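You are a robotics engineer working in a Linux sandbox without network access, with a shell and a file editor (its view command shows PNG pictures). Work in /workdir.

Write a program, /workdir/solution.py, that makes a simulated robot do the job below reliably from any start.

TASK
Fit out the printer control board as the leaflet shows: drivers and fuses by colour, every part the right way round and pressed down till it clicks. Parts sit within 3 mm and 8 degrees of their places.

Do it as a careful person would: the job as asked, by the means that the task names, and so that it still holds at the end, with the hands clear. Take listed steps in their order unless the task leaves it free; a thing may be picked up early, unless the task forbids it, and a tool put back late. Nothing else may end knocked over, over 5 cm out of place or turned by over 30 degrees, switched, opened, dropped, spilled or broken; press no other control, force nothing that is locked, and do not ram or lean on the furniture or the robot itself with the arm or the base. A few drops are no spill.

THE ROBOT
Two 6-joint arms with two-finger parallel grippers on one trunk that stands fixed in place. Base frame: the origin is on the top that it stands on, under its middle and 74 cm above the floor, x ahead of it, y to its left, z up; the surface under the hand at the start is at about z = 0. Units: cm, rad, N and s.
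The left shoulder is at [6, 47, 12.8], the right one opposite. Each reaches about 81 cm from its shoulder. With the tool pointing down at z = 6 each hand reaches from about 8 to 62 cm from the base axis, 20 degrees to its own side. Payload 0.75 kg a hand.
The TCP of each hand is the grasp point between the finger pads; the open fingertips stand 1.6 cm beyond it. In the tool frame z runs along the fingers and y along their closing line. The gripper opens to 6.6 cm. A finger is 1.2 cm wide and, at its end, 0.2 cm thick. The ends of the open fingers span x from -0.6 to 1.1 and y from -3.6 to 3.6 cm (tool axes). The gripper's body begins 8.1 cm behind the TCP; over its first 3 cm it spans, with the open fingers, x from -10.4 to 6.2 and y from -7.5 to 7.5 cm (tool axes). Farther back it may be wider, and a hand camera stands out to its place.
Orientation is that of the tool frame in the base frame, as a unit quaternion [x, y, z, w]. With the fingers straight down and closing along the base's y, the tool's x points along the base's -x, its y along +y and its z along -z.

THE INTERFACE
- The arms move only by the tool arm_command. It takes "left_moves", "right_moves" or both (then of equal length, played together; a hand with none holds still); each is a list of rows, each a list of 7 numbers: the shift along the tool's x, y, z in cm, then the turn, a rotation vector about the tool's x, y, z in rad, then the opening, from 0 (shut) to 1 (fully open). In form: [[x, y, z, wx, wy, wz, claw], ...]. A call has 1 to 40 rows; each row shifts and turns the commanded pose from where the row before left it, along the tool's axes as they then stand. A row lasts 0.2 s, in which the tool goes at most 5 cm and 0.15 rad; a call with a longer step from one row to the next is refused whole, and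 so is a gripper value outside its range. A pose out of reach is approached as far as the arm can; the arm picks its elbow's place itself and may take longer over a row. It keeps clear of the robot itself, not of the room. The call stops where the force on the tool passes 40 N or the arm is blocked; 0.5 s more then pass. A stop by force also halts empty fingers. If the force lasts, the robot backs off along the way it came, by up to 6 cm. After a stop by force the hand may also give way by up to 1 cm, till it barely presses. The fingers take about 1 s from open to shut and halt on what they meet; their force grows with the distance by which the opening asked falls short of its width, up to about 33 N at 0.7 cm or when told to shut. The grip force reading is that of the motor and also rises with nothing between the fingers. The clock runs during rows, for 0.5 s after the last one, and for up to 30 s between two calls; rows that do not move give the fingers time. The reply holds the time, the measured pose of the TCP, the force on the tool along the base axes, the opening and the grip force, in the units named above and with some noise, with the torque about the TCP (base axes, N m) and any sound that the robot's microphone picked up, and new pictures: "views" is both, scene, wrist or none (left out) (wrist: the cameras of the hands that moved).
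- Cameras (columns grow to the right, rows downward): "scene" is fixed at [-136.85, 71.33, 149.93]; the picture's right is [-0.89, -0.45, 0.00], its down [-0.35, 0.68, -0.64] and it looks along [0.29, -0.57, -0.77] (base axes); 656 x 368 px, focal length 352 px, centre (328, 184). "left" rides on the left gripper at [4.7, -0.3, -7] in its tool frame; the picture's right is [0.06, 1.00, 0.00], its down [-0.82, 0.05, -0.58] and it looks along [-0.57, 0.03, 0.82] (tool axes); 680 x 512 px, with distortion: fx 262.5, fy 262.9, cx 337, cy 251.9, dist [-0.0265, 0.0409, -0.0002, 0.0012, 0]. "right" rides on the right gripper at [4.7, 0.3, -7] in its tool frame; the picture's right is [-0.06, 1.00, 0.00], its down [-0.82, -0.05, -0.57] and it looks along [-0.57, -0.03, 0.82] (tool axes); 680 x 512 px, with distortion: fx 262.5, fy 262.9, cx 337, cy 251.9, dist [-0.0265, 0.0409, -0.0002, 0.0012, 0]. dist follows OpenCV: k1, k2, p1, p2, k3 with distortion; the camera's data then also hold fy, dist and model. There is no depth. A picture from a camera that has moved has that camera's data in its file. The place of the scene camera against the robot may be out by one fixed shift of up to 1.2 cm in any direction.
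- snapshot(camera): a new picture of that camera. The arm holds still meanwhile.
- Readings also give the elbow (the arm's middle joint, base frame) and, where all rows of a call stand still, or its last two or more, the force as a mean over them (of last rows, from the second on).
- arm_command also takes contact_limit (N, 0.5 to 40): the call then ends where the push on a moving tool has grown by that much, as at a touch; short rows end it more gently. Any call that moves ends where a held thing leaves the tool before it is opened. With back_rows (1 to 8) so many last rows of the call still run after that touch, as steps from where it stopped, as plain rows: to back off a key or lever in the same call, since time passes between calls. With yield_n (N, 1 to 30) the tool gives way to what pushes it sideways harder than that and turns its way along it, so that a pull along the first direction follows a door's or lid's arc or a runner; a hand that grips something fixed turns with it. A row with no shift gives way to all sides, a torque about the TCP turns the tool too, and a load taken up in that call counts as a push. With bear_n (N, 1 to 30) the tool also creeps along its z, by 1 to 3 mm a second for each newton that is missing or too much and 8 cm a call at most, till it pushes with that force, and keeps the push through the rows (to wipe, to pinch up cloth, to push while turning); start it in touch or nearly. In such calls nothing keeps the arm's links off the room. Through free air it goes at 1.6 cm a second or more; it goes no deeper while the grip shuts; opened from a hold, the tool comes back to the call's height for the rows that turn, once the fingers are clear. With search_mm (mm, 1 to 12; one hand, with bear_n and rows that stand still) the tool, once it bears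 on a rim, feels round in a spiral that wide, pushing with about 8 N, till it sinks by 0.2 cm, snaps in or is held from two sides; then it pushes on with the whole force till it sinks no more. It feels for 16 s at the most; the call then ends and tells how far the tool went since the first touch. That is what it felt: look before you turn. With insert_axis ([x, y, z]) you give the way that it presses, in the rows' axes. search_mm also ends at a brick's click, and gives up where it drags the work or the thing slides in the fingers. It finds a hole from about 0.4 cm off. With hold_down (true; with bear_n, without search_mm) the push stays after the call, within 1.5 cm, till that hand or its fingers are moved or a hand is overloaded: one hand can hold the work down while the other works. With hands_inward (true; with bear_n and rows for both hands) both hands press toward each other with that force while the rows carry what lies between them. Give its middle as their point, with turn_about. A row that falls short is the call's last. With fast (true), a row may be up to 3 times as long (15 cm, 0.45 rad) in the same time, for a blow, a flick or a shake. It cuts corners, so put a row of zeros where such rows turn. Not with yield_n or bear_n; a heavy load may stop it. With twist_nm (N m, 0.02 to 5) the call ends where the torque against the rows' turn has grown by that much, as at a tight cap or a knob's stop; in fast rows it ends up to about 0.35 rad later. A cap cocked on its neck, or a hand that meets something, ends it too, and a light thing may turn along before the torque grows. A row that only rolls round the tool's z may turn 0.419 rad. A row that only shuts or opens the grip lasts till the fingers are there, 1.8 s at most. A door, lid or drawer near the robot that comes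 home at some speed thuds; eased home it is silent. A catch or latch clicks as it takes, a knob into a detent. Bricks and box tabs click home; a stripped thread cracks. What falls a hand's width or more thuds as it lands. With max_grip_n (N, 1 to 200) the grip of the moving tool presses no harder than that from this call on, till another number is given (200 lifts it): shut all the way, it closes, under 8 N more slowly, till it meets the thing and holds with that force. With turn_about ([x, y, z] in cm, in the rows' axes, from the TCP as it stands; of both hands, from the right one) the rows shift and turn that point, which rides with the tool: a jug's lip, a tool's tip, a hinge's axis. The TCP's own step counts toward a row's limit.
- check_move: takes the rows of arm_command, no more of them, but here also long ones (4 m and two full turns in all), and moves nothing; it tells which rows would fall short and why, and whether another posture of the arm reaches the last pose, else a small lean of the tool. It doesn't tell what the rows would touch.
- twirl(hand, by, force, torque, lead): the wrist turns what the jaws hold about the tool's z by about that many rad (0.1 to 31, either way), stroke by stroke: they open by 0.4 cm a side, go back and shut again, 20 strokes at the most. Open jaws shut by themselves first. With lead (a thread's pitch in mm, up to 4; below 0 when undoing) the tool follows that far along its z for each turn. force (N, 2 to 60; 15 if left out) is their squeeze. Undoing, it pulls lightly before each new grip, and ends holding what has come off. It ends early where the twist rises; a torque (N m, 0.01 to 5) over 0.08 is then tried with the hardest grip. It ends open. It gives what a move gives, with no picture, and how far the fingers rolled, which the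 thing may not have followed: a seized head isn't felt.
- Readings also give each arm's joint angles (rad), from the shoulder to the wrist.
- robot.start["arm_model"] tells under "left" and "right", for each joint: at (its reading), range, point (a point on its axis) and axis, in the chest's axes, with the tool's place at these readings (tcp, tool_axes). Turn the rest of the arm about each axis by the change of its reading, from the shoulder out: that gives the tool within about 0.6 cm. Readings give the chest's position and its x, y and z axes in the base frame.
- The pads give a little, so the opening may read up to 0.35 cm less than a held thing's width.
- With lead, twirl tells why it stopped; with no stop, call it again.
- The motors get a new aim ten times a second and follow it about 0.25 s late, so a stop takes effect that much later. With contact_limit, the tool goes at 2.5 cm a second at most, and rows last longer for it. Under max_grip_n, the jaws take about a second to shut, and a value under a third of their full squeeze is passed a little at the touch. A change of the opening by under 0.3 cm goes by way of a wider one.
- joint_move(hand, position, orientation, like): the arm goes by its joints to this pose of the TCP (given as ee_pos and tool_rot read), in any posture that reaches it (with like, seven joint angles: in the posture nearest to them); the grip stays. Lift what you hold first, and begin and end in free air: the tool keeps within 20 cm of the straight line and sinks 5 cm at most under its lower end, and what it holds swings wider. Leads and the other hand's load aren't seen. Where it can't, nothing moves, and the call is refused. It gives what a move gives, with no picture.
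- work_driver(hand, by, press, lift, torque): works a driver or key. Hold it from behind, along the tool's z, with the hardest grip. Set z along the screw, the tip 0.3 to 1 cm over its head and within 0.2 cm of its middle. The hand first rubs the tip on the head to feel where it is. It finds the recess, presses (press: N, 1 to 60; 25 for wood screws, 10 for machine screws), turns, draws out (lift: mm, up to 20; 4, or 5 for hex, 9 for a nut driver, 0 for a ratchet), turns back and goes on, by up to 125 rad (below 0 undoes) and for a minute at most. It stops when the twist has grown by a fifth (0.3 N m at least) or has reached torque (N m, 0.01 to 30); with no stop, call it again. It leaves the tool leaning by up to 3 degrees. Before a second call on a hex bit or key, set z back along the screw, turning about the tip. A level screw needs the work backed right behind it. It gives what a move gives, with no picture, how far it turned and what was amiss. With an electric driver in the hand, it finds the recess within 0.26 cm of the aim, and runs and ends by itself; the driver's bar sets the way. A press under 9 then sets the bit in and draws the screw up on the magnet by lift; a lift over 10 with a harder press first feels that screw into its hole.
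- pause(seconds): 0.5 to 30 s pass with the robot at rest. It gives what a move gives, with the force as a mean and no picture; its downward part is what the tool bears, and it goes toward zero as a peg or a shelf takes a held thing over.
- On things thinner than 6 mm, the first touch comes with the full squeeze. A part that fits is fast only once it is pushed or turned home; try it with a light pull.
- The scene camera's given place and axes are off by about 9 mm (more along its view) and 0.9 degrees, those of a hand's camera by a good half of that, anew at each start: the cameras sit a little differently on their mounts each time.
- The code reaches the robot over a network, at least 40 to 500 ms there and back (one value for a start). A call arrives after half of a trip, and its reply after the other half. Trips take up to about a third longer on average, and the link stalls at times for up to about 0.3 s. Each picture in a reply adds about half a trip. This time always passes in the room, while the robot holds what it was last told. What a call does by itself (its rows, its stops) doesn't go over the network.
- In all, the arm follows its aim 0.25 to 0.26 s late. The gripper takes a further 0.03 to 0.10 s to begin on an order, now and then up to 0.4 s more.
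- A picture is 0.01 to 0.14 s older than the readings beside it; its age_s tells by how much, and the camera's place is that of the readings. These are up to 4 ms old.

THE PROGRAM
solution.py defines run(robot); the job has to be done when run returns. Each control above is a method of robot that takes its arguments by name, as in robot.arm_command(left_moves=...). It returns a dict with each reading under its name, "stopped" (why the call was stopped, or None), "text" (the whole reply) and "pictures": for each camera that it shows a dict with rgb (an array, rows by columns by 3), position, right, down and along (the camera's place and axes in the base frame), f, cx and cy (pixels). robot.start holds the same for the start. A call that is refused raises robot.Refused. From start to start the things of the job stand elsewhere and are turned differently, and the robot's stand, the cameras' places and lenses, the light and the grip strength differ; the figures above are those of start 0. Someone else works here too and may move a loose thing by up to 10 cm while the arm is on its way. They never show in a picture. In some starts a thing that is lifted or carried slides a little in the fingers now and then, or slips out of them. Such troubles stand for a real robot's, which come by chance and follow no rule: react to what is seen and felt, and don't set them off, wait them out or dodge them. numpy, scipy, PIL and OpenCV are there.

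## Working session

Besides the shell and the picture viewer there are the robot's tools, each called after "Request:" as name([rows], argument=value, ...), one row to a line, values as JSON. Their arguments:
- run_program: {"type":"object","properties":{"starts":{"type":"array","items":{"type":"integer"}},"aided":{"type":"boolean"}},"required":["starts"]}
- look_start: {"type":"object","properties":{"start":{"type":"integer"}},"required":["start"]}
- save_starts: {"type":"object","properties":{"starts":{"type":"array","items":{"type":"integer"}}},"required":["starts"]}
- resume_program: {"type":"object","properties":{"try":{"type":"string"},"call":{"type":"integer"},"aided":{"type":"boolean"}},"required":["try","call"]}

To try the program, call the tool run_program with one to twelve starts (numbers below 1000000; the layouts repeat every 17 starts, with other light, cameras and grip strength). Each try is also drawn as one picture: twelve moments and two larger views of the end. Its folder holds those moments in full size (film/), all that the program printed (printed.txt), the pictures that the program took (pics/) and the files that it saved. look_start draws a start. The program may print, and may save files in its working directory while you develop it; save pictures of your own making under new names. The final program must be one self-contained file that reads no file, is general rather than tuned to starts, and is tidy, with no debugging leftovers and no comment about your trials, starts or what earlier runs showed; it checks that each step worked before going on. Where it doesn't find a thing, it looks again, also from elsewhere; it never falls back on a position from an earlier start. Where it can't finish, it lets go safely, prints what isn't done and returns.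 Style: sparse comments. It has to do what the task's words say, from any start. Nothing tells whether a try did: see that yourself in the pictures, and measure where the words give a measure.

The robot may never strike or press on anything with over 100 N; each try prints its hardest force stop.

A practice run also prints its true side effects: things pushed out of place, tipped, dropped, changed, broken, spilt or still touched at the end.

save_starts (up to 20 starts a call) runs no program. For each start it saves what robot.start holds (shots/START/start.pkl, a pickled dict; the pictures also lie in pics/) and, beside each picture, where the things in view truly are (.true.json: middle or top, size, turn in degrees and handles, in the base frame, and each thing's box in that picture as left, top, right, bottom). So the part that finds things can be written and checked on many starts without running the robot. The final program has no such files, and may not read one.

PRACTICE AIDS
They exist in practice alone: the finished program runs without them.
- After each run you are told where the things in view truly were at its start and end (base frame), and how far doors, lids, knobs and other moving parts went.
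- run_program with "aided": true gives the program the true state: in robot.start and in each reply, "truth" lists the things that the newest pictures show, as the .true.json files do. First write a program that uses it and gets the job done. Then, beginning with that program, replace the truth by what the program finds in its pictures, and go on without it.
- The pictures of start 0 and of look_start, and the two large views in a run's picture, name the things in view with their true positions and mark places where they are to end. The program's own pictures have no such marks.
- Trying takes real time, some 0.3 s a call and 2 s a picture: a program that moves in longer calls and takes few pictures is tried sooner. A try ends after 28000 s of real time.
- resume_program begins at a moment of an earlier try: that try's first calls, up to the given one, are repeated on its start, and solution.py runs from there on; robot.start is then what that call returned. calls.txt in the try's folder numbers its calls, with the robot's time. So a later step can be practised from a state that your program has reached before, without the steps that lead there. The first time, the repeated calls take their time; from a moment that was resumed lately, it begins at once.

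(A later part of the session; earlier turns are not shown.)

```bash
cd /workdir; cat src/d_arm.py src/i_bench.py
```

```text
from c_fit import *

# ---------------------------------------------------------------- the arms
# A hand's frame has the tool's axes and lies between the fingertips.

UPPER_ARM, CRANK, FOREARM, WRIST = np.hypot(5.955, 30), np.arctan2(5.955, 30), 30.0, 19.98
LIMITS = np.array([(-2.9, 2.9), (-1.7, 1.17), (0.5, 3.0), (-2.0, 2.0), (0.2, 2.13), (-2.98, 2.98)])
TIPS = frame((0.37, 0, 1.58))
DOWN = np.diag([-1.0, 1, -1])
OPEN = 6.6
STIFFNESS = np.array([7000, 33000, 30000, 7500, 7500, 2000])
SHAKE = np.array([0, 0, 0, -1, 1, -1]) / 1000
LEVERS = np.array([1, 1, 0.8, 2, 2, 2])
# How far the readings may be out: six joint offsets, the camera's shift and turn, the sag of two joints.
SPREAD = np.r_[np.array([1.2, 0.8, 0.8, 2.6, 1.6, 2.4]) * DEG, 0.33, 0.33, 0.5, [0.007] * 5]
# A finger's sections: distance from the tip, least and most x, least and most y from the pad.
FINGER = np.array([(0, -0.485, 0.485, 0, 0.18), (2.5, -1.385, 0.985, 0.25, 1.265), (5, -2.35, 1.7, 0.5, 2.4),
                   (8, -3.6, 3.0, 0.8, 3.6)])


def facing(yaw, lean=0.0):
    """A hand that points down, its camera looking toward yaw; leaning raises the camera's side."""
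    return rot(yaw * Z) @ rot(lean * Y) @ DOWN


def finger(width, side, backs):
    sections = np.array([np.interp(backs, FINGER[:, 0], column) for column in FINGER.T]).T
    return np.array([[(x, side * (width / 2 + y), -back) for x in (x0, x1) for y in (y0, y1)]
                     for back, x0, x1, y0, y1 in sections])


def slopes_of(function, x):
    here = function(x)
    return np.array([(function(x + 1e-5 * step) - here) / 1e-5 for step in np.eye(len(x))]).T


def eased(count):
    return (1 - np.cos(np.linspace(0, np.pi, int(count) + 1)[1:])) / 2


class Arm:
    def __init__(self, robot, side):
        self.robot, self.side = robot, side
        self.sign = sign = 1 if side == "left" else -1
        self.mirror, self.shoulder = np.array([-sign, 1, 1, -sign, 1, -sign]), np.array([6, 47 * sign, 12.8])
        self.errors, self.guess, self.certainty = np.zeros(14), np.zeros(14), np.diag(SPREAD ** -2)
        self.gain, self.blur = np.ones(3, np.float32), 1.0
        self.aim, self.way, self.bias = None, np.zeros(6), np.zeros(6)
        self.opening, self.load = OPEN, np.zeros((0, 3))
        self.sound, self.latches, self.pops = None, 0, []
        self.read(robot.start)
        picture = robot.start["pictures"][side]
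        axes = Rotation.from_matrix(np.array([picture[key] for key in ("right", "down", "along")]).T)
        self.mount = inv(self.hand()) @ frame(picture["position"], axes.as_matrix())

    def tool(self, joints):
        q1, q2, q3, q4, q5, q6 = joints * self.mirror
        base = rot(q1 * Z)
        forearm = base @ rot((q2 + q3) * Y)
        R = forearm @ rot(q4 * Z) @ rot(q5 * Y) @ rot(q6 * Z)
        elbow = self.shoulder + UPPER_ARM * base @ (np.sin(q2 + CRANK), 0, np.cos(q2 + CRANK))
        return frame(elbow + FOREARM * forearm[:, 2] + WRIST * R[:, 2], R)

    @staticmethod
    def offsets(joints, errors):
        upper, fore = np.sin(joints[1] + CRANK), np.sin(joints[1] + joints[2])
        return errors[:6] + (0, errors[12] * (0.6 * upper + 0.4 * fore), errors[13] * fore, 0, 0, 0)

    def hand(self, joints=None, errors=None):
        joints, errors = self.joints if joints is None else joints, self.errors if errors is None else errors
        return self.tool(joints + self.offsets(joints, errors)) @ TIPS

    def lens(self, errors=None):
        errors = self.errors if errors is None else errors
        return self.mount @ frame(errors[6:9], rot(errors[9:12]))

    def camera(self, joints, errors=None):
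        return self.hand(joints, errors) @ self.lens(errors)

    def reach(self, hand, spare=0.0):
        """The joint readings that put the hand there, or None."""
        tool = hand @ inv(TIPS)
        wrist = tool[:3, 3] - WRIST * tool[:3, 2] - self.shoulder
        cosine = (wrist @ wrist - UPPER_ARM ** 2 - FOREARM ** 2) / (2 * UPPER_ARM * FOREARM)
        bend, q1 = np.arccos(np.clip(cosine, -1, 1)), np.arctan2(wrist[1], wrist[0])
        upper = np.arctan2(norm(wrist[:2]), wrist[2]) - np.arctan2(np.sin(bend), UPPER_ARM / FOREARM + np.cos(bend))
        R = (rot(q1 * Z) @ rot((upper + bend) * Y)).T @ tool[:3, :3]
        joints = self.mirror * (q1, upper - CRANK, bend + CRANK, np.arctan2(R[1, 2], R[0, 2]),
                                np.arccos(np.clip(R[2, 2], -1, 1)), np.arctan2(R[2, 1], -R[2, 0]))
        joints = joints - self.offsets(joints, self.errors)
        return joints if (LIMITS[:, 0] + spare < joints).all() and (joints < LIMITS[:, 1] - spare).all() else None

    def jacobian(self, point):
        ride = inv(self.hand()) @ frame(point)
        return slopes_of(lambda joints: gap(self.hand(joints) @ ride, frame(point)), self.joints)

    def read(self, reply):
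        self.reply, self.width = reply, reply[self.side + "_width"]
        self.force = np.array(reply[self.side + "_force"])  # DEV
        joints = np.delete(reply[self.side + "_joint angles"], 2)
        tool = frame(reply[self.side + "_ee_pos"], Rotation.from_quat(reply[self.side + "_tool_rot"]).as_matrix())
        J = slopes_of(lambda q: gap(self.tool(q), tool), joints)
        noise = np.diag([100.0, 100, 100, 1, 1, 1])
        self.joints = joints + J.T @ np.linalg.solve(J @ J.T + noise, gap(tool, self.tool(joints)))
        for self.sound in re.findall("snap|click|pop", str(reply.get("heard"))):
            say("heard", self.sound, quiet=True)  # DEV
            self.latches += 1 if self.clicked else -1
            self.pops += [] if self.clicked else [(self.hand(), self.width)]

    @property
    def clicked(self):
        return self.sound in ("snap", "click")

    @staticmethod
    def friction(joints):
        """The middle and half width of the band by which each joint may stay behind its aim."""
        out = np.sin(joints[1] + CRANK)
        return np.array([[0.3, -11.5 - 15.8 * out, -6, 1.5, -1, -0.4], [2.6, 9 + 7.8 * out, 5.3, 2.7, 3.3, 2]]) / 1000

    def jump(self, joints):
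        """Goes by the joints; unlike rows, this leaves no doubt about the motors' aim."""
        self.aim, self.bias = joints + self.friction(joints)[0], np.zeros(6)
        tool = self.tool(self.aim)
        try:
            self.read(self.robot.joint_move(hand=self.side, position=tool[:3, 3].tolist(),
                                            orientation=Rotation.from_matrix(tool[:3, :3]).as_quat().tolist(),
                                            like=np.insert(self.aim, 2, 0).tolist()))
        except self.robot.Refused:
            say("jump refused")  # DEV
            self.aim = self.joints + self.friction(self.joints)[0]
        self.learn(False)

    def learn(self, sliding):
        middle, half = self.friction(self.joints)
        lag = self.aim - self.joints - middle
        self.way = np.where(sliding, self.way, np.clip((lag - self.bias) / half, -1, 1))
        self.bias = np.clip(lag - self.way * half, -0.012, 0.012)

    def send(self, aims, opening=None, views="none"):
        """Takes the motors' aim through a list; tells why the arm stopped early, if it did."""
        self.opening = self.opening if opening is None else opening
        rows = []
        for aim in aims:
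            step = inv(self.tool(self.aim)) @ self.tool(aim)
            count = int(max(norm(step[:3, 3]) / 4.95, norm(rotvec(step)) / 0.149)) + 1
            turn, self.aim = rotvec(step) / count, aim
            rows += [[*rot(-k * turn) @ step[:3, 3] / count, *turn] for k in range(count)]
        rows = [[*map(float, row), float(self.opening / OPEN)] for row in rows + [[0] * 6]]
        while rows:
            now, rows = rows[:40], rows[40:]
            self.read(self.robot.arm_command(**{self.side + "_moves": now}, views="none" if rows else views))
            if stopped := self.reply["stopped"]:
                say("STOP", stopped[:90], self.force)  # DEV
                self.jump(self.joints)
                return stopped
        return None

    def follow(self, path, opening=None, views="none"):
        """Takes the joints through a list of readings, aiming as far ahead as their friction needs."""
        start = last = self.joints
        aims = []
        for joints in path:
            (middle, half), moving = self.friction(joints), abs(joints - last) > 2e-4
            self.way, last = np.where(moving, np.sign(joints - last), self.way), np.where(moving, joints, last)
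            self.bias = self.bias * (abs(joints - start) < 0.06)
            aims.append(joints + middle + self.bias + self.way * half)
        stopped = self.send(aims, opening, views)
        if not stopped:
            self.learn((self.joints - start) * self.way > 1e-3)
        return stopped

    def guide(self, point, shift, shakes):
        """Lowers a point of the hand by the shoulder and steers it (x, y, z, yaw) by the wrist, shaken free of friction."""
        used, step = [1, 3, 4, 5], np.zeros(6)
        step[used] = np.linalg.solve(self.jacobian(point)[np.ix_((0, 1, 2, 5), used)], shift)
        way = self.way * (1, 0, 1, 0, 0, 0) + (0, 1, 0, 0, 0, 0)
        start, self.way = self.aim + (way - self.way) * self.friction(self.joints)[1], way
        parts = np.minimum(np.arange(1, len(shakes) + 1) / (len(shakes) - 1), 1)
        stopped = self.send([start + part * step + shake * SHAKE for part, shake in zip(parts, shakes)])
        self.learn(not stopped)
        return stopped

    def push(self, joints, point, force, offsets=(0,)):
        """Bears on something with a force while the motors' aim goes through some offsets."""
        (middle, half), J = self.friction(joints), self.jacobian(point)
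        way = np.tanh(20 * np.linalg.solve(J, np.r_[force, 0, 0, 0]))
        aim = joints + middle + 0.7 * way * half + force @ J[:3] / STIFFNESS
        stopped = self.send([aim + offset for offset in offsets])
        self.bias = np.zeros(6)
        return stopped

    def relax(self, opening=None, views="none"):
        """Takes all push out of the joints, and then moves the fingers."""
        self.way, self.bias = np.zeros((2, 6))
        return self.send([self.joints + self.friction(self.joints)[0]], opening, views)

    def line(self, goal, start=None, stride=1.5):
        """The joint readings along a straight way of the hand, as far as it is in reach."""
        start = self.hand() if start is None else start
        way = gap(goal, start)
        count = 1 + 1.6 * max(norm(way[:3]) / stride, norm(way[3:]) / 0.12)
        path = [self.reach(nudge(start, way * part), -0.02) for part in eased(count)]
        return list(itertools.takewhile(lambda joints: joints is not None, path))

    def sweep(self, stops):
        """The joint readings, a row apart, along even turns of the joints from stop to stop."""
        fine = np.vstack([stops[0], *(np.linspace(a, b, 9)[1:] for a, b in zip(stops, stops[1:]))])
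        tools = [self.tool(joints) for joints in fine]
        ways = [gap(a, b) for a, b in zip(tools, tools[1:])]
        rows = np.cumsum([0] + [max(norm(way[:3]) / 3.6, norm(way[3:]) / 0.125, 1e-6) for way in ways])
        count = int(rows[-1]) + 4
        pace = np.minimum(np.minimum(0.4 * np.arange(1, count + 1), 0.12 * np.arange(count, 0, -1) ** 1.8), 1)
        return list(np.array([np.interp(np.cumsum(pace) / pace.sum() * rows[-1], rows, joint) for joint in fine.T]).T)

    def trim(self, goal):
        """The small step toward a pose that is surest, given that a joint which turns back has play."""
        J, miss = self.jacobian(goal[:3, 3]) * LEVERS[:, None], gap(goal, self.hand()) * LEVERS
        play, options = self.friction(self.joints)[1], []
        for used in map(np.array, itertools.product((0, 1), repeat=6)):
            step = np.linalg.solve((J * used).T @ (J * used) + 0.5 * np.eye(6), (J * used).T @ miss)
            doubt = used * play * (0.1 + 0.2 * abs(np.sign(step) - self.way))
            options.append((((miss - J @ step) ** 2).sum() + ((J * doubt) ** 2).sum(), step))
        return min(options, key=lambda option: option[0])[1]

    def settle(self, goal, tolerance):
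        """Goes straight to a pose in free air and corrects what friction leaves; tells how far off it ends."""
        stopped = self.follow(self.line(goal, stride=0.8))
        for left in range(3, -1, -1):
            miss = norm(gap(goal, self.hand()) * LEVERS)
            note("settle", miss=gap(goal, self.hand()), left=left, bias=self.bias, way=self.way)  # DEV
            if stopped or miss < tolerance or not left:
                return miss
            step = self.trim(goal)
            self.way = self.way * np.where(abs(step) > 2e-4, 1, 0.4)
            stopped = self.follow([self.joints + step])

    def view(self):
        pictures = self.reply["pictures"] or self.robot.snapshot(camera=self.side)["pictures"]
        view = View(pictures[self.side])
        view.index = note("view", side=self.side, joints=self.joints, width=self.width)  # DEV
        view.arm, view.joints, view.opening = self, self.joints, self.width
        return self.develop(view)

    def develop(self, view):
        view.rgb *= self.gain
        view.blur, view.clear, view.camera = self.blur, view.inside.copy(), self.camera(view.joints)
        for side, (backs, margin) in itertools.product((-1, 1), (((0, 2.5), 2), ((2.5, 5), 4), ((5, 8), 6))):
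            view.blank(view.clear, carry(inv(self.lens()), finger(view.opening, side, backs).reshape(-1, 3)), margin)
        return view

    def learn_camera(self, views):
        """Takes the colour cast from the mat, and the blur and the camera's place from the open fingers."""
        pixels = np.vstack([smooth(view.rgb, 2)[:240:4, ::4].reshape(-1, 3) for view in views]) + 1
        red, blue = np.log(pixels[:, ::2] / pixels[:, 1:2]).T
        mat = pixels[(-0.3 < red) & (red < -0.05) & (-0.2 < blue) & (blue < 0.1) & (red + blue < -0.1)]
        self.gain = MAT / np.median(mat[mat[:, 1] > 0.7 * np.percentile(mat[:, 1], 80)], 0)
        green = np.sort([view.rgb[..., 1] for view in views], 0)[-2] * self.gain[1]
        calm, square = cv2.medianBlur(green, 5), np.ones((9, 9))
        light = np.maximum(smooth(cv2.dilate(calm, square), 1), 90)
        dark = np.minimum(smooth(cv2.erode(calm, square), 1), 45)
        shade = (green - dark) / (light - dark)
        fine = cv2.resize(shade, None, fx=3, fy=3, interpolation=cv2.INTER_CUBIC)
        labels = cv2.connectedComponents((fine < 0.5).astype(np.uint8))[1]
        fingers = (np.isin(labels, labels[len(labels) * 2 // 3]) & (labels > 0)).astype(np.uint8)
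        inner, outer = (cv2.distanceTransform(mask, cv2.DIST_L2, 0) for mask in (fingers, 1 - fingers))
        distance = smooth(np.where(fingers, 0.5 - inner, outer - 0.5).astype(np.float32) / 3, 3)
        outline = []
        for tip, root in (finger(OPEN, side, (0, 2.5)) for side in (-1, 1)):
            for a, b, count in ((tip[3], root[3], 14), (tip[2], tip[0], 10), (tip[0], root[0], 14)):
< truncated lines 270-334 >
...       return self.pose, self.kind.shape.lo - margin, self.kind.shape.hi + margin, self.kind.colour


def parts_in_order():
    """The leaflet's steps."""
    def plugged(name):
        return Part(name, KINDS[name], frame((*SOCKETS[name].middle[:2], PCB)))

    drivers = [plugged(f"{colour} driver") for colour in DRIVER_X]
    sinks = [Part(f"heat sink of the {each.name}", KINDS["heat sink"], raised(each.seat, 0.76), each) for each in drivers]
    others = ["radio", *(f"{colour} fuse" for colour in FUSE_X), "wide plug", "narrow plug", "relay", "stick", "card"]
    return [*drivers, *sinks, *map(plugged, others)]


class Bench:
    def __init__(self, robot):
        self.arms = [Arm(robot, side) for side in ("left", "right")]
        self.board, self.parts = Board(self.arms), parts_in_order()
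        self.holders, self.leaflets, self.clutter, self.lookouts = {}, [], [], []
        self.working = None

    def boxes(self, *without):
        boxes = [TABLE, *ROBOT, *self.leaflets, *self.clutter]
        if self.board.place is not None:
            boxes += [box for shape in (PLATE, *FITTINGS) if shape not in without for box in shape.placed(self.board.pose)]
        boxes += [box for number, pose in self.holders.items() if number not in without for box in HOLDERS[number].placed(pose)]
        return boxes + [part.box() for part in self.parts
                        if part.pose is not None and part not in without and not any(map(part.mistaken_for, without))]

    def space(self, *without):
        return Space(self.boxes(*without))

    def free_spots(self, part):
        """Places on the mat near the board with much room round them."""
        room = cv2.distanceTransform((~footprint(self.boxes(part)[1:], 0)).astype(np.uint8), cv2.DIST_L2, 5) * CELL
        worth, spots = np.minimum(room, 4) - 0.06 * norm((GRID - (30, 0)) * (1, 2), axis=2), []
        for _ in range(3):
            spots.append(np.r_[GRID.reshape(-1, 2)[worth.argmax()], 0])
            worth[norm(GRID - spots[-1][:2], axis=2) < 10] = -9
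        return spots

    @staticmethod
    def parked(arm):
        return arm.reach(frame((27, 36 * arm.sign, 20), facing(-60 * arm.sign * DEG)))

    @staticmethod
    def travel(arm, joints, space, opening, views="none"):
        if stopped := arm.follow(route(arm, joints, space, opening), opening, views):
            raise Trouble(stopped)

    def go(self, arm, joints, opening=None, views="none"):
        """Moves an arm through free air, the other one out of the way."""
        if joints is None:
            raise Trouble("out of reach")
        if self.working not in (None, arm):
            self.go(self.working, self.parked(self.working), OPEN)
        self.working, opening = arm, arm.opening if opening is None else opening
        self.travel(arm, joints, self.space(*(part for part in self.parts if part.held is not None)), opening, views)

    def look(self, arm, joints):
        self.go(arm, joints, OPEN, views="wrist")
        return arm.view()

    def get_bearings(self):
        """Looks over the whole bench with both hands, and calibrates the arms on the board."""
        views, near = [], []
        for arm in self.arms:
            arm.jump(self.parked(arm))
        for arm in self.arms:
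            own = [self.look(arm, arm.reach(frame((x, y, 15.5), facing(-90 * arm.sign * DEG)))) for x, y in LOOKOUTS[arm.side]]
            arm.learn_camera(own)
            views += own
            own = [view for view in own if abs(view.camera[1, 3]) < 26]
            self.board.locate(own)
            for yaw, lean, roll in np.array([(-90, -25, 0), (-10, 0, 15), (-160, -10, -15)]) * DEG:
                R = facing(yaw * arm.sign, lean) @ rot(roll * arm.sign * X)
                joints = arm.reach(frame(self.board.pose[:3, 3] + (0, 3 * arm.sign, 2) - R @ (2.5, 0, 8), R))
                if joints is not None:
                    own.append(self.look(arm, joints))
                    views.append(own[-1])
            near += own
        fitting = self.board.measure(near)
        say("board", self.board.place * (1, 1, 57.3), fitting)  # DEV
        note("calib", place=self.board.place, arms={a.side: dict(errors=a.errors, gain=a.gain, blur=a.blur, mount=a.mount) for a in self.arms})  # DEV
        if fitting < 3:
            raise Trouble("the board was not found")
        for view in views:
            view.camera = view.arm.camera(view.joints)
            self.lookouts.append((view.arm, view.joints))
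        return views

    def candidates(self, views, kinds, allowed=True):
        """What might be a part of some kinds in some pictures, each with its promise."""
        trays = [HOLDERS[number].placed(pose)[0] for number, pose in self.holders.items()]
        chart = Chart(views, 1 + 1.3 * footprint(PLATE.placed(self.board.pose), 0) + 0.6 * footprint(trays, 0))
        allowed = allowed & ~footprint(ROBOT + self.leaflets, 1) & (abs(GRID - (28, -6)) < (29, 43)).all(2)
        bulky = Space(ROBOT + [box for box in self.clutter if min(box[2][:2]) > 1.75])
        known, space, found = self.boxes(), self.space(), []
        for kind in kinds:
            for point in chart.spots(kind.colour, known, allowed)[:12]:
                if best := best_views(views, point, 3):
                    lead = recognise(best, kind, point, space, False, self.slots(kind, point))
                    lead.promise = max(lead.score + 2, 0.1) * (0.4 if bulky.distances(point[None]).min() < 1.5 else 1)
                    if lead.fit < 0.2:
                        lead.pose, lead.middle = frame(point - 0.7 * Z), point
                    found.append(lead)
        return found

    def take_stock(self, views):
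        """Finds the holders, the leaflet, the loose parts and what else lies about."""
        loose = [part for part in self.parts if not part.fitted]
        for part in loose:
            part.pose, part.seen = None, False
        chart = Chart(views, 0.6)
        self.holders, self.leaflets, self.clutter = self.holders | chart.holders(), chart.leaflets(), []
        self.clutter = chart.clutter(self.boxes()[1:])
        found = self.candidates(views, dict.fromkeys(part.kind for part in loose))
        for part in loose:
            part.leads = [lead for lead in found if lead.kind is part.kind]
            if part.kind.name == "card" and 0 in self.holders and not part.not_at:
                part.pose = self.holders[0] @ SLOTS["card"][0]
        for part, lead in sorted(((part, lead) for part in loose for lead in part.leads), key=lambda pair: Part.doubt(*pair)):
            free = all(other.pose is None or norm((other.middle - lead.middle)[:2]) > 1.5 for other in loose)
            if part.pose is None and lead.fit > 0.2 and free:
                part.pose, part.leads = lead.pose, [other for other in part.leads if other is not lead]
        self.clutter = []
        self.clutter = chart.clutter(self.boxes()[1:])
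        note("stock", views=[v.index for v in views], boxes=self.boxes())  # DEV

    def slots(self, kind, point):
        """The poses near a point in which a part would stand in the holder or in the board."""
        poses = [self.board.pose @ part.seat for part in self.parts if part.kind is kind and not part.fitted]
        poses += [self.holders[0] @ slot for slot in SLOTS.get(kind.name.split()[-1], ()) if 0 in self.holders]
        return [T for T in poses if norm((T[:3, 3] - point)[:2]) < 2]

    def viewpoint(self, part, views):
        """An arm and its joints for a close, free look at a part from another side than before."""
        point = part.middle
        top = np.r_[point[:2], max(carry(part.pose, part.kind.shape.corners)[:, 2].max(), 1.2)]
        others, space, options = self.space(part), self.space(), []
        sides = [(view.camera[:2, 3] - point[:2]) / (view.camera[2, 3] - point[2]) for view in views]
        for arm, yaw, (rank, (lean, spot)) in itertools.product(self.arms, range(0, 360, 20), enumerate(STANCES)):
            R = facing(yaw * DEG, lean * DEG)
            hand = frame(top - R @ spot, R)
            joints = arm.reach(hand, 0.05)
            if joints is not None and all(view.arm is arm for view in views):
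                eye = arm.camera(joints)[:3, 3]
                alike = sum(np.exp(-(norm((eye - point)[:2] / (eye - point)[2] - side) / 0.55) ** 2) for side in sides)
                travel = 0.15 * abs(joints - arm.joints).max() + 0.5 * (arm is not self.working) - 0.05 * arm.sign * point[1]
                from_behind = part.kind.marked_in_front * part.pose[:3, 1] @ (eye - point) / norm(eye - point)
                options.append((0.15 * rank + 4 * alike + travel + 1.5 * from_behind, arm, joints, hand, eye))
        best = (np.inf, None, None)
        for cost, arm, joints, hand, eye in sorted(options, key=lambda option: option[0]):
            if cost < best[0] and space.room(hand, hand_balls(OPEN)) > 0.9:
                hidden = others.cast(eye, ring(*point[:2], 1.6, 1.6, (point[2] + top[2]) / 2) - eye)[1] < 0.97
                best = min(best, (cost + 3 * hidden.mean(), arm, joints), key=lambda option: option[0])
        return best[1:]

    def place_holders(self, views, point):
        """Corrects the poses of the holders near a point by their slots."""
        for number, pose in self.holders.items():
            if Space(HOLDERS[number].placed(pose)).distances(point[None]).min() < 3:
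                space, T = self.space(number), pose
                prior = inv(doubt_about(pose[:3, 3], pose, np.eye(3), (0.4, 0.4, 0.02), (0.001, 0.001, 0.04)))
                for resolution in (4, 10):
                    slots = [slot for slot in map(Shape, zip(HOLDERS[number].solids[1:]))]
                    pairs = [(Crop(view, carry(T, slot.middle), 3, resolution, space), slot)
                             for slot in slots for view in best_views(views, carry(T, slot.middle), 2)]
                    T = refine(pairs, T, prior, pose, slack=0.05)[0]
                say("holder", number, gap(T, pose)[[0, 1, 5]] * (10, 10, 57), quiet=True)  # DEV
                self.holders[number] = on_table(*T[:2, 3], heading(T))

    def outdone(self, part, found, views):
        """Whether a larger part of a like colour explains the same pixels better."""
        if part.kind.name not in RIVALS:
            return False
        kind = KINDS[RIVALS[part.kind.name]]
        rival = recognise(views, kind, found.middle, self.space(part), True, [])
        space = Space([TABLE, (rival.pose, kind.shape.lo - 0.3, kind.shape.hi + 0.3, kind.colour)])
        eyes = [view.camera[:3, 3] for view in views]
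        say("rival", rival.score / found.score, [space.cast(eye, (found.middle - eye)[None])[0][0] for eye in eyes], quiet=True)  # DEV
        return rival.score > found.score and all(space.cast(eye, (found.middle - eye)[None])[0] == kind.colour for eye in eyes)

    def examine(self, part):
        """Takes close looks at where a part is thought to be, till they leave no doubt; gives what they show."""
        kind, views = part.kind, [self.look(*self.viewpoint(part, []))]
        while len(views) < 4:
            views.append(self.look(*self.viewpoint(part, views)))
            if len(views) == 2:
                self.place_holders(views, part.middle)
            for _ in range(2):
                point = part.middle
                found = recognise(views, kind, point, self.space(part), True, self.slots(kind, point), [part.pose])
                report("exam", part, found, views, point=point, boxes=self.boxes(part), hints=[part.pose, *self.slots(kind, point)])  # DEV
                if found.belief < 0.6 * SURE or self.outdone(part, found, views):
                    return SimpleNamespace(belief=0)
                part.pose = found.pose
                if norm((found.middle - point)[:2]) < 0.9:
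                    break
            if found.belief > SURE and found.lead > 0.5:
                break
        return found

    def follow_leads(self, part, count):
        """Examines a part's pose and its likeliest leads, and keeps the best; less is asked after each vain search."""
        leads = sorted(part.leads, key=part.doubt)
        poses, part.leads = [part.pose] * (part.pose is not None) + [lead.pose for lead in leads[:count]], leads[count:]
        best = SimpleNamespace(belief=max(SURE - 0.25 * part.searches, 1.4), pose=None)
        for part.pose in poses:
            point, found = part.middle, self.examine(part)
            best = max(best, found, key=lambda each: each.belief)
            if best.belief > SURE:
                break
            part.not_at.append(point)
        part.pose, part.seen = best.pose, best.pose is not None
        if part.seen:
            self.clutter = [box for box in self.clutter if Space([box]).distances(part.middle[None]).min() > 0.3]
            for other in self.parts:
                other.pose = None if other.mistaken_for(part) else other.pose
        return part.seen

    def find(self, part):
        """Makes sure of a part's pose: where it was, else near by, else anywhere."""
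        if part.pose is not None:
            last = part.middle
            if self.follow_leads(part, 0 if part.seen else min(sum(lead.promise > 3 for lead in part.leads), 2)):
                return
            nearest = sorted(self.lookouts, key=lambda at: norm(carry(at[0].hand(at[1]), 15 * Z - 2 * X) - last))[:4]
            views = [self.look(*at) for at in sorted(nearest, key=lambda at: at[0] is not self.working)]
            part.leads += self.candidates(views, [part.kind], norm(GRID - last[:2], axis=2) < 15)
        if not self.follow_leads(part, 5):
            part.searches += 1
            self.take_stock([self.look(*at) for at in self.lookouts])
            raise Trouble("not found")

    def board_in(self, view):
        """The board's pose as one picture shows it."""
        pose, pairs = self.board.pose, []
        for owner, shape in self.board.features.items():
            point = carry(pose, shape.middle)
            if norm(point - view.camera[:3, 3]) < 22 and view.window(carry(inv(view.camera) @ pose, shape.corners), 0):
                pairs.append((Crop(view, point, norm(shape.size) / 2 + 0.8, 40, self.space(owner)), shape))
        hand = view.arm.hand(view.joints)
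        prior = inv(doubt_about(hand[:3, 3], pose, np.eye(3), 0.15, 0.006))
        found = refine(pairs, refine(pairs, pose, prior, rounds=4, soften=1.5)[0], prior, pose, slack=0.025)[0]
        return found if norm(gap(inv(found) @ hand, inv(pose) @ hand)[:3]) < 0.5 else pose

    def track(self, part, view, pivot, axes, shifts, turns):
        """Fits a part in one picture, near where it is thought to be."""
        kind, patches = part.kind, [Patch(view, part.kind, part.middle, 40, self.space(part))]
        doubt = doubt_about(pivot, part.pose, axes, shifts, turns)
        return adjust(patches, kind, adjust(patches, kind, part.pose, doubt, soften=1.5).pose, doubt, part.pose)
```

```bash
cd /workdir; cat src/g_scene.py src/f_space.py
```

```text
from f_space import *

# ---------------------------------------------------------------- recognising a part

SPAN = 1.3
SUPPORTS = np.array([0, 0.65, PCB, PCB + 0.7])
YAWS = np.arange(0, 360, 20) * DEG
UPS = sorted((np.array(up) / norm(up) for up in itertools.product((0, 1, -1), repeat=3) if any(up)), key=np.count_nonzero)


def surprise(difference, tint=0):
    """How unlikely a difference of colours is; `tint` gives more weight to what is not one of brightness."""
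    squares = (1 + tint) * (difference ** 2).sum(-1) - tint * difference.sum(-1) ** 2 / 3
    return np.log1p(np.minimum(squares, 3000) / 120)


class Crop(View):
    """The piece of a picture round a point, with the colour and the depth of what is known to lie there."""

    def __init__(self, view, point, radius, resolution, space):
        spot = carry(inv(view.camera), point)
        pixels = view.focal[0] / max(spot[2], 1)
        scale, half = min(1, resolution / pixels), int(min(radius * pixels * norm(view.rays(view.project(spot))), 250))
        corner = view.project(spot).astype(int) - half
        rgb, clear = (view.patch(image, *corner, *corner + 2 * half) for image in (view.rgb, view.clear))
        self.width = self.height = max(int(2 * half * scale), 1)
        scale, size = self.width / (2 * half), (self.width, self.height)
        self.rgb, self.clear = (cv2.resize(image, size, interpolation=cv2.INTER_AREA) for image in (rgb, clear))
        self.focal, self.centre = view.focal * scale, (view.centre - corner + 0.5) * scale - 0.5
        self.camera, self.blur, self.pixels = view.camera, max(view.blur * scale, 0.55), pixels * scale
        rays = self.rays((np.indices((56, 56))[::-1].reshape(2, -1).T + 0.5) * self.width / 56 - 0.5)
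        self.known, depth = (each.reshape(56, 56) for each in space.cast(self.camera[:3, 3], rays @ self.camera[:3, :3].T))
        self.depth = cv2.resize(np.where(self.known == "mat", np.inf, depth), size, interpolation=cv2.INTER_NEAREST_EXACT)


class Patch(Crop):
    """A crop that tells how much better a part's colours explain each pixel than the known things do."""

    def __init__(self, view, kind, point, resolution, space):
        super().__init__(view, point, norm(kind.shape.size) / 2 + SPAN, resolution, space)
        size, self.tint, self.ribbed = self.clear.shape, kind.tint, kind.ribbed
        self.strange = surprise(self.rgb + 255)
        for colour in np.unique(self.known):
            mask = (self.known == colour).astype(np.uint8)
            inner, outer = (cv2.resize(each, size) > 0 for each in (mask, grow(mask, 2)))
            miss = self.miss("steel" if colour == "mirror" else colour) + 0.8
            if colour in ("mat", "tray", "lacquer") and self.clear[inner].any():
                ground = nearest_shade(np.median(self.rgb[inner & (self.clear > 0)], 0)[None, None], COLOURS[colour])[0, 0]
                light = np.clip(self.rgb @ ground / (ground @ ground), 0.62, 1.15)
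                miss = surprise(self.rgb - light[..., None] * ground, self.tint)
            self.strange[outer] = np.minimum(self.strange, miss)[outer]
        self.gains = {colour: self.clear * (self.strange - 0.3 - self.miss(colour)) for colour in set(kind.shape.colours)}
        self.gains["mirror"] = 0 * self.strange
        own = kind.telling if kind.colour == "black" else [kind.colour]
        likely = np.maximum(np.max([self.gains[colour] for colour in own], 0) - 0.5, 0)
        self.agreeing = {colour: self.miss(colour) < np.clip(self.strange - 0.6, 0.7, 1.6) for colour in kind.telling}
        self.likely = cv2.morphologyEx(likely, cv2.MORPH_OPEN, np.ones((2 * int(0.5 + self.blur) + 1,) * 2))
        self.foreign, self.halo = 1 - np.minimum(likely / 1.5, 1), 0.5 if kind.colour == "black" else 0.9

    def miss(self, colour):
        return surprise(self.rgb - nearest_shade(self.rgb, COLOURS[colour]), self.tint)

    def scores(self, shape, T, places):
        """How well a shape's colours fit, turned as in T, with its middle at each of some places."""
        T = inv(self.camera) @ T
        middle, pixels = self.project(carry(T, shape.middle)), self.project(carry(T, shape.corners))
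        window = np.r_[pixels.min(0), pixels.max(0) + 2].astype(int)
        groups, total = shape.group[shape.draw(self, T, window, 2)], 0 * self.strange
        for colour, gain in self.gains.items():
            mask = np.array([0] + [c == colour != "mirror" for c in shape.colours], np.float32)[groups]
            if mask.sum() > 12:
                mask = cv2.resize(mask, None, fx=0.5, fy=0.5, interpolation=cv2.INTER_AREA)
                total = total + cv2.filter2D(gain, -1, mask, anchor=np.rint(middle - window[:2]).astype(int).tolist(),
                                             borderType=cv2.BORDER_CONSTANT)
        return map_coordinates(total, self.project(carry(inv(self.camera), places)).T[::-1], order=1) * self.worth(T)

    def worth(self, T):
        """The area that a pixel stands for."""
        return T[2, 3] ** 3 / norm(T[:3, 3]) / self.focal.prod()


def merit(match):
    """For a drawn part: how much better it explains its pixels than the known things do, its area, how much of its
    telling colours shows, how much of them should, and how rough the match is."""
    (x0, y0, x1, y1), view, colours = match.window, match.view, np.array(match.shape.colours)
    near, cover = (match.pixels[0] + y0, match.pixels[1] + x0), match.cover[match.pixels][:, 1:]
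    allowed = nearest_shade(match.paints[None], [COLOURS[colour] for colour in colours])[0]
    miss = surprise(match.residual + cover @ (match.paints - allowed), view.tint)
    # Metal mirrors any colour, so it only has to stand out from what lies behind it.
    backdrops = [match.behind[match.pixels], *match.paints[(colours != "metal") & (cover.max(0) > 0.9)]]
    contrast = np.min([surprise(view.rgb[near] - backdrop) for backdrop in backdrops], 0)
    glint = np.maximum(view.strange[near], contrast) + 0.7 * np.minimum(contrast, 1.5) - 1.9
    metal = np.clip(4 * cover @ (colours == "metal") - 0.5, 0, 1)
    plain = np.minimum(cover @ np.where(colours == "mirror", 0.45, 3), 1) * (1 - metal)
    beyond = np.ones_like(view.clear)
    beyond[y0:y1, x0:x1] = match.cover[..., 0] > 0.9
    beside = beyond & (cv2.distanceTransform(beyond, cv2.DIST_L2, 3) < view.halo * view.pixels)
    score = plain @ (view.strange[near] - miss) + metal @ glint - (view.likely * beside).sum()
    if view.ribbed:
        # Ribs fit a smooth face too, so edges that do not show count against them.
        faint = np.exp(-((match.paints[:, None] - match.paints) ** 2).sum(2) / FAINT) - np.eye(len(colours))
        score -= RIBS * (cover @ faint * cover).sum()
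    agreeing = np.concatenate([mask[near][cover @ (colours == colour) > 0.85] for colour, mask in view.agreeing.items()])
    return np.array([score, cover.sum(), agreeing.sum(), agreeing.size, plain @ miss]) * view.worth(match.T)


def judge(patches, kind, T, matches=None):
    matches = matches or [Match(patch, kind.shape, inv(patch.camera) @ T) for patch in patches]
    score, area, agreeing, telling, rough = sum((merit(match) for match in matches if match.seen > 0.2), np.zeros(5))
    return SimpleNamespace(kind=kind, pose=T, middle=carry(T, kind.shape.middle), score=score / len(patches),
                           fit=score / (area + 0.5), agreement=agreeing / (telling + 0.1), rough=rough / (area + 0.1))


def resting(shape, T):
    """The pose flat on the nearest support that T stands for, or None if T is clearly tilted."""
    up = max(UPS[:6], key=lambda up: T[2, :3] @ up)
    if T[2, :3] @ up < np.cos(8 * DEG):
        return None
    R = rot(np.cross(T[:3, :3] @ up, Z)) @ T[:3, :3]
    T = frame(carry(T, shape.middle) - R @ shape.middle, R)
    drops = np.array([0, 0.6, 0.78, PCB]) - carry(T, shape.corners)[:, 2].min()
    return raised(T, min(drops, key=abs) * (abs(drops).min() < 0.25))


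def lying(up, yaw):
    """The turn that brings a direction of a part to the top."""
    return rot(yaw * Z) @ rot(np.arccos(up[2]) * X) @ rot(np.arctan2(*up[:2]) * Z)


def guesses(patches, kind, point, turns):
    """For each turn the best pose on a coarse grid round a point, the likeliest first."""
    shape, steps, options = kind.shape, np.arange(-SPAN, SPAN, 0.12), []
    grid = np.array(list(itertools.product(point[0] + steps, point[1] + steps, SUPPORTS)))
    for R in turns:
        places = grid - ((shape.vertices - shape.middle) @ R[2]).min() * Z
        scores = sum(patch.scores(shape, frame(point - R @ shape.middle, R), places) for patch in patches)
        options.append((scores.max() * (1 if abs(R[2]).max() > 0.99 else 0.93),
                        frame(places[scores.argmax()] - R @ shape.middle, R)))
    return [T for _, T in sorted(options, key=lambda option: -option[0])]


def distinct(kind, poses, count):
    kept = []
    for T in poses:
        if len(kept) < count and all(kind.turn_between(T, other) > 0.6 for other in kept):
            kept.append(T)
    return kept


def adjust(patches, kind, T, doubt, guess=None, **options):
    T, _, matches = refine([(patch, kind.shape) for patch in patches], T, inv(doubt), guess, **options)
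    return judge(patches, kind, T, matches)


def recognise(views, kind, point, space, close, slots, hints=()):
    """The pose near a point in which a part explains some pictures best."""
    def fitted(T, shifts=(0.4, 0.4, 0.25), turns=0.3, rounds=7):
        doubt = doubt_about(carry(T, kind.shape.middle), T, np.eye(3), shifts, turns)
        return adjust(patches, kind, T, doubt, rounds=rounds, slack=0.08 if close else 0.15)

    def expected(found):
        return any(kind.turn_between(found.pose, T) < 0.25 and norm((found.pose - T)[:3, 3]) < 0.6 for T in slots)

    def worth(found):
        lowest = carry(found.pose, kind.shape.vertices)[:, 2].min()
        odd = 0.04 * (resting(kind.shape, found.pose) is None) + 0.5 * max(-0.25 - lowest, lowest - 3, 0)
        return found.score - odd * abs(found.score) + 0.7 * expected(found)

    def ranked(found):
        return sorted(found, key=worth, reverse=True)

    patches = [Patch(view, kind, point, 11, space) for view in views]
    turns = [lying(up, yaw) for up in UPS[:26 if close else 18 if kind.name == "radio" else 6] for yaw in YAWS
             if len(kind.turns) == 1 or (*up[:2], yaw < 3) > (0, 0, False)]
    starts = distinct(kind, guesses(patches, kind, point, turns), 8 if close else 3)
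    found = ranked([*map(fitted, starts), *(fitted(T, turns=0.05) for T in (*slots, *hints))])
    if not close:
        return found[0]
    others = ranked(judge(patches, kind, found[0].pose @ turn) for turn in kind.lookalikes)
    found = ranked([*found, *map(fitted, distinct(kind, [each.pose for each in others], 7))])
    patches = [Patch(view, kind, found[0].middle, 40, space) for view in views]
    found = ranked(fitted(T, rounds=10) for T in distinct(kind, [each.pose for each in found], 3))
    found = ranked([*found, *(fitted(found[0].pose @ frame(R=rot(turn * Z))) for turn in (0, np.pi))])
    flat = resting(kind.shape, found[0].pose)
    best = found[0] if flat is None else fitted(flat, (0.4, 0.4, 0.06), (0.008, 0.008, 0.2))
    rivals = [worth(each) for each in found if kind.turn_between(each.pose, best.pose) > 0.4]
    best.lead = worth(found[0]) - max(rivals, default=0)
    best.belief = min(best.fit / kind.good_fit, 1.5) + best.agreement + 0.5 * min(best.lead, 1) + 0.8 * expected(best)
    return best


# ---------------------------------------------------------------- the table from above

CELL = 0.25
GRID = np.dstack(np.meshgrid(np.arange(-6, 64, CELL), np.arange(-58, 42, CELL)))


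def cell_of(points):
    return (points[..., :2] - GRID[0, 0]) / CELL


def tinted(rgb, red, blue, dark, light):
    tint = np.log((rgb[..., ::2] + 1) / (rgb[..., 1:2] + 1))
    return (abs(tint - (red, blue)) < 0.065).all(2) & (dark < rgb[..., 1]) & (rgb[..., 1] < light)


class Chart:
    """Pictures laid over each other at some height, the nearer ones counting more."""

    def __init__(self, views, height):
        self.layers = []
        for view in views:
            points = carry(inv(view.camera), np.dstack([GRID, np.zeros(GRID.shape[:2]) + height]))
            pixels = view.project(points).astype(np.float32)
            weight = cv2.remap(view.clear, pixels, None, cv2.INTER_NEAREST) * (points[..., 2] > 1)
            self.layers.append((cv2.remap(smooth(view.rgb, 0.7), pixels, None, cv2.INTER_LINEAR),
                                (weight * (view.camera[2, 3] / norm(points, axis=2)) ** 4).astype(np.float32)))
        self.weight = sum(weight for _, weight in self.layers)

    def share(self, test, *values):
        return sum(test(rgb, *values) * weight for rgb, weight in self.layers) / (self.weight + 0.01)

    def holders(self):
        """The poses of the grey trays that show in full, by their number."""
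        grey = (smooth(self.share(tinted, -0.04, 0.08, 30, 140), 1) > 0.45).astype(np.uint8)
        found, light = {}, self.share(lambda rgb: np.minimum(rgb[..., 1], 110))
        for contour in cv2.findContours(grey, cv2.RETR_EXTERNAL, cv2.CHAIN_APPROX_NONE)[0]:
            middle, size, angle = cv2.minAreaRect(contour)
            if abs(min(size) * CELL - 10.8) < 1.5 and abs(max(size) * CELL - 15.6) < 1.5:
                def misses(x):
                    local = (GRID[0, 0] + contour[:, 0] * CELL - x[:2]) @ rot(x[2] * Z)[:2, :2]
                    return (abs(local) - x[3:] / 2).max(1)

                yaw = ((angle + 90 * (size[0] > size[1])) % 180 - 180) * DEG
                x = least_squares(misses, [*GRID[0, 0] + np.multiply(middle, CELL), yaw, 10.8, 15.6], loss="cauchy", f_scale=0.15).x
                poses = [(number, on_table(*x[:2], x[2] + turn)) for number in (0, 1) for turn in (0, np.pi)]
                found.update([min(poses, key=lambda pose: light[footprint(HOLDERS[pose[0]].placed(pose[1])[1:], 0)].mean())])
        return found

    def leaflets(self):
        """Boxes for the white sheets that lean back behind the work."""
        white = smooth(self.share(tinted, 0, 0, 110, 400), 1) > 0.5
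        count, labels = cv2.connectedComponents((white & (GRID[..., 0] > 40)).astype(np.uint8))
        boxes = []
        for mask in (labels == label for label in range(1, count)):
            if mask.sum() * CELL ** 2 > 30:
                front = GRID[mask.any(1), mask[mask.any(1)].argmax(1)]
                slope, offset = siegelslopes(front[:, 0], front[:, 1])
                ends = front[abs(front[:, 0] - slope * front[:, 1] - offset) < 0.8, 1] * np.hypot(1, slope)
                T = on_table(offset, 0, -np.arctan(slope)) @ frame(R=rot(27 * DEG * Y))
                boxes.append((T, (0, ends.min() - 0.5, 0), (14, ends.max() + 0.5, 31), "mirror"))
        return boxes

    def clutter(self, known):
        """Boxes for whatever else lies on the mat."""
        other = (self.share(tinted, -0.133, -0.064, 70, 215) < 0.35) & (self.weight > 0.05) & ~footprint(known, 1)
        other = cv2.morphologyEx(other.astype(np.uint8), cv2.MORPH_OPEN, np.ones((3, 3), np.uint8))
        rectangles = map(cv2.minAreaRect, cv2.findContours(other, cv2.RETR_EXTERNAL, cv2.CHAIN_APPROX_SIMPLE)[0])
        return [(on_table(*GRID[0, 0] + np.multiply(middle, CELL), angle * DEG), (-w * CELL / 2, -d * CELL / 2, 0),
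                 (w * CELL / 2, d * CELL / 2, 2.6), "mat") for middle, (w, d), angle in rectangles if w * d * CELL ** 2 < 200]

    def spots(self, colour, known, allowed):
        """The middles of small patches of a colour that no known thing accounts for, the clearest first."""
        if colour == "black":
            share = self.share(tinted, 0, -0.03, 75, 400) + self.share(lambda rgb: rgb.max(2) < 55)
        else:
            share = self.share(likeness, colour)
        twins = ("mirror", "white", "grey", "black") if colour == "black" else (colour,)
        share = share * ~footprint([box for box in known if box[3] in twins and box[2][2] > 1], 0.25)
        strength = smooth(share, 0.5 / CELL) - 1.4 * smooth(share, 1.5 / CELL)
        peaks = (strength == grow(strength, 4)) & (strength > 0.025) & allowed
        return [np.r_[spot, 1.3] for spot in GRID[peaks][np.argsort(-strength[peaks])]]


def footprint(boxes, margin):
    mask = np.zeros(GRID.shape[:2], np.uint8)
    for T, lo, hi, _ in boxes:
        corners = cell_of(carry(T, lo + CORNERS * np.subtract(hi, lo)))
        cv2.fillConvexPoly(mask, cv2.convexHull(np.rint(corners).astype(np.int32)), 1)
    return grow(mask, int(margin / CELL)) > 0


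def best_views(views, point, count):
    """The nearest pictures that show what lies round a point."""
    def shows(view):
        points = carry(inv(view.camera), point + 1.8 * (CORNERS - 0.5))
        return points[:, 2].min() > 3 and map_coordinates(view.clear, view.project(points).T[::-1], order=0).all()

    return sorted(filter(shows, views), key=lambda view: norm(view.camera[:3, 3] - point))[:count]
from e_board import *

# ---------------------------------------------------------------- free space and ways through it

# Balls (x, y, z, radius) that cover the gripper's rail, camera, bracket and wrist.
BODY = np.array([(x, y, -9.2, 0.8) for x in (-2.1, 1.4) for y in np.linspace(-7.3, 7.3, 9)]
                + [(x, y, z, 0.8) for x, z in ((3.5, -9), (5, -8.5), (5.7, -9.6)) for y in (-0.9, 0.9)]
                + [(x, y, z, 1.2) for x, z in ((-5, -10.3), (-7.3, -10.5), (-9.4, -11), (-10.7, -13), (-11, -15.5))
                   for y in (-2.6, 0, 2.6)]
                + [(0, y, -11.5, 2.2) for y in (-6, 6)] + [(0, 0, z, 5.2) for z in (-15, -19, -23)])


@functools.lru_cache
def hand_balls(width):
    rings = np.vstack([finger(width, side, (0, 0.4, 0.9, 1.5, 2.2, 3, 4, 5.2, 6.8)) for side in (-1, 1)])
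    points = np.linspace(rings[:, :2], rings[:, 2:], 4).reshape(-1, 3)
    return np.vstack([np.c_[points, -0.05 * points[:, 2]], BODY])


def hand_boxes(hand, width):
    return [(hand, ball[:3] - 0.9 * ball[3] - 0.8, ball[:3] + 0.9 * ball[3] + 0.8, "black") for ball in hand_balls(width)]


class Space:
    """Obstacles as boxes, each a frame with its least and most corner and its colour."""

    def __init__(self, boxes):
        frames, lo, hi, self.colours = map(np.array, zip(*boxes))
        self.axes, self.halves = frames[:, :3, :3], (hi - lo) / 2
        self.middles = frames[:, :3, 3] + np.einsum("kij,kj->ki", self.axes, (lo + hi) / 2)

    def cast(self, origin, rays):
        """For each ray, the colour that it meets first and after how many of its lengths."""
        ahead, spokes = rays.mean(0) / norm(rays.mean(0)), self.middles - origin
        spread = np.arccos(np.min(rays @ ahead / norm(rays, axis=1)) - 1e-9)
        aside = norm(np.cross(spokes, ahead), axis=1) * np.cos(spread) - spokes @ ahead * np.sin(spread)
        near = aside < norm(self.halves, axis=1)
        start, way = -spokes[near, None] @ self.axes[near], rays @ self.axes[near] + 1e-9
        middle, half = -start / way, abs(self.halves[near, None] / way)
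        enter, leave = np.maximum.reduce((middle - half).T).T, np.minimum.reduce((middle + half).T).T
        lengths = np.where((0 < enter) & (enter < leave), enter, np.inf)
        return self.colours[near][lengths.argmin(0)], lengths.min(0)

    def distances(self, points, which=slice(None)):
        beyond = abs((points - self.middles[which, None]) @ self.axes[which]) - self.halves[which, None]
        return norm(np.maximum(beyond, 0), axis=2) + np.minimum(beyond.max(2), 0)

    def room(self, T, balls, enough=3.0):
        """How far balls that ride with a frame stay from the nearest obstacle."""
        points = carry(T, balls[:, :3])
        extent = (abs(self.axes) @ self.halves[..., None])[..., 0] + enough
        near = (abs(points - self.middles[:, None]) < extent[:, None] + balls[:, 3:]).all(2)
        boxes, used = near.any(1), near.any(0)
        return (self.distances(points[used], boxes) - balls[used, 3]).min(initial=enough)


def lifted(arm, joints, height, righting):
    """Joint readings that bring a hand up to a height, upright by a share, and in as far as it must come."""
    hand = arm.hand(joints)
    inward = (np.array([24, 22 * arm.sign, 0]) - hand[:3, 3]) * (1, 1, 0)
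    for pull in 0.35 * righting + np.arange(0, 0.6, 0.03):
        shift = pull * inward + max(height - hand[2, 3], 0) * Z
        found = arm.reach(nudge(hand, np.r_[shift, righting * np.cross(Z, hand[:3, 2])]))
        if found is not None and abs(found - joints).max() < 2:
            return found
    return joints - 0.02 * max(height - hand[2, 3], 0) * np.eye(6)[1]


def route(arm, goal, space, opening):
    """The lowest way to the goal that keeps the hand and its load well clear."""
    balls = np.vstack([hand_balls(arm.width), hand_balls(opening), np.c_[arm.load, np.zeros(len(arm.load))]])
    ends = [arm.hand(joints) for joints in (arm.joints, goal)]
    rooms, tips = np.array([space.room(end, balls) for end in ends]), np.array(ends)[:, :3, 3]
    best = (-np.inf, [])
    for height, righting in ((0, 0), (5, 0), (8, 0), (11, 0), (10, 0.4), (14, 0.7), (19, 1)):
        path = arm.sweep([arm.joints, *(lifted(arm, joints, height, righting) for joints in (arm.joints, goal)), goal])
        hands = [arm.hand(q) for a, b in zip([arm.joints] + path, path) for q in ((a + b) / 2, b)]
        spare = min(space.room(hand, balls) - min(2, *(rooms - 0.3 + 0.2 * norm(tips - hand[:3, 3], axis=1)))
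                    for hand in hands)
        best = max(best, (spare, path), key=lambda option: option[0])
        if spare >= 0:
            break
    return best[1]
```

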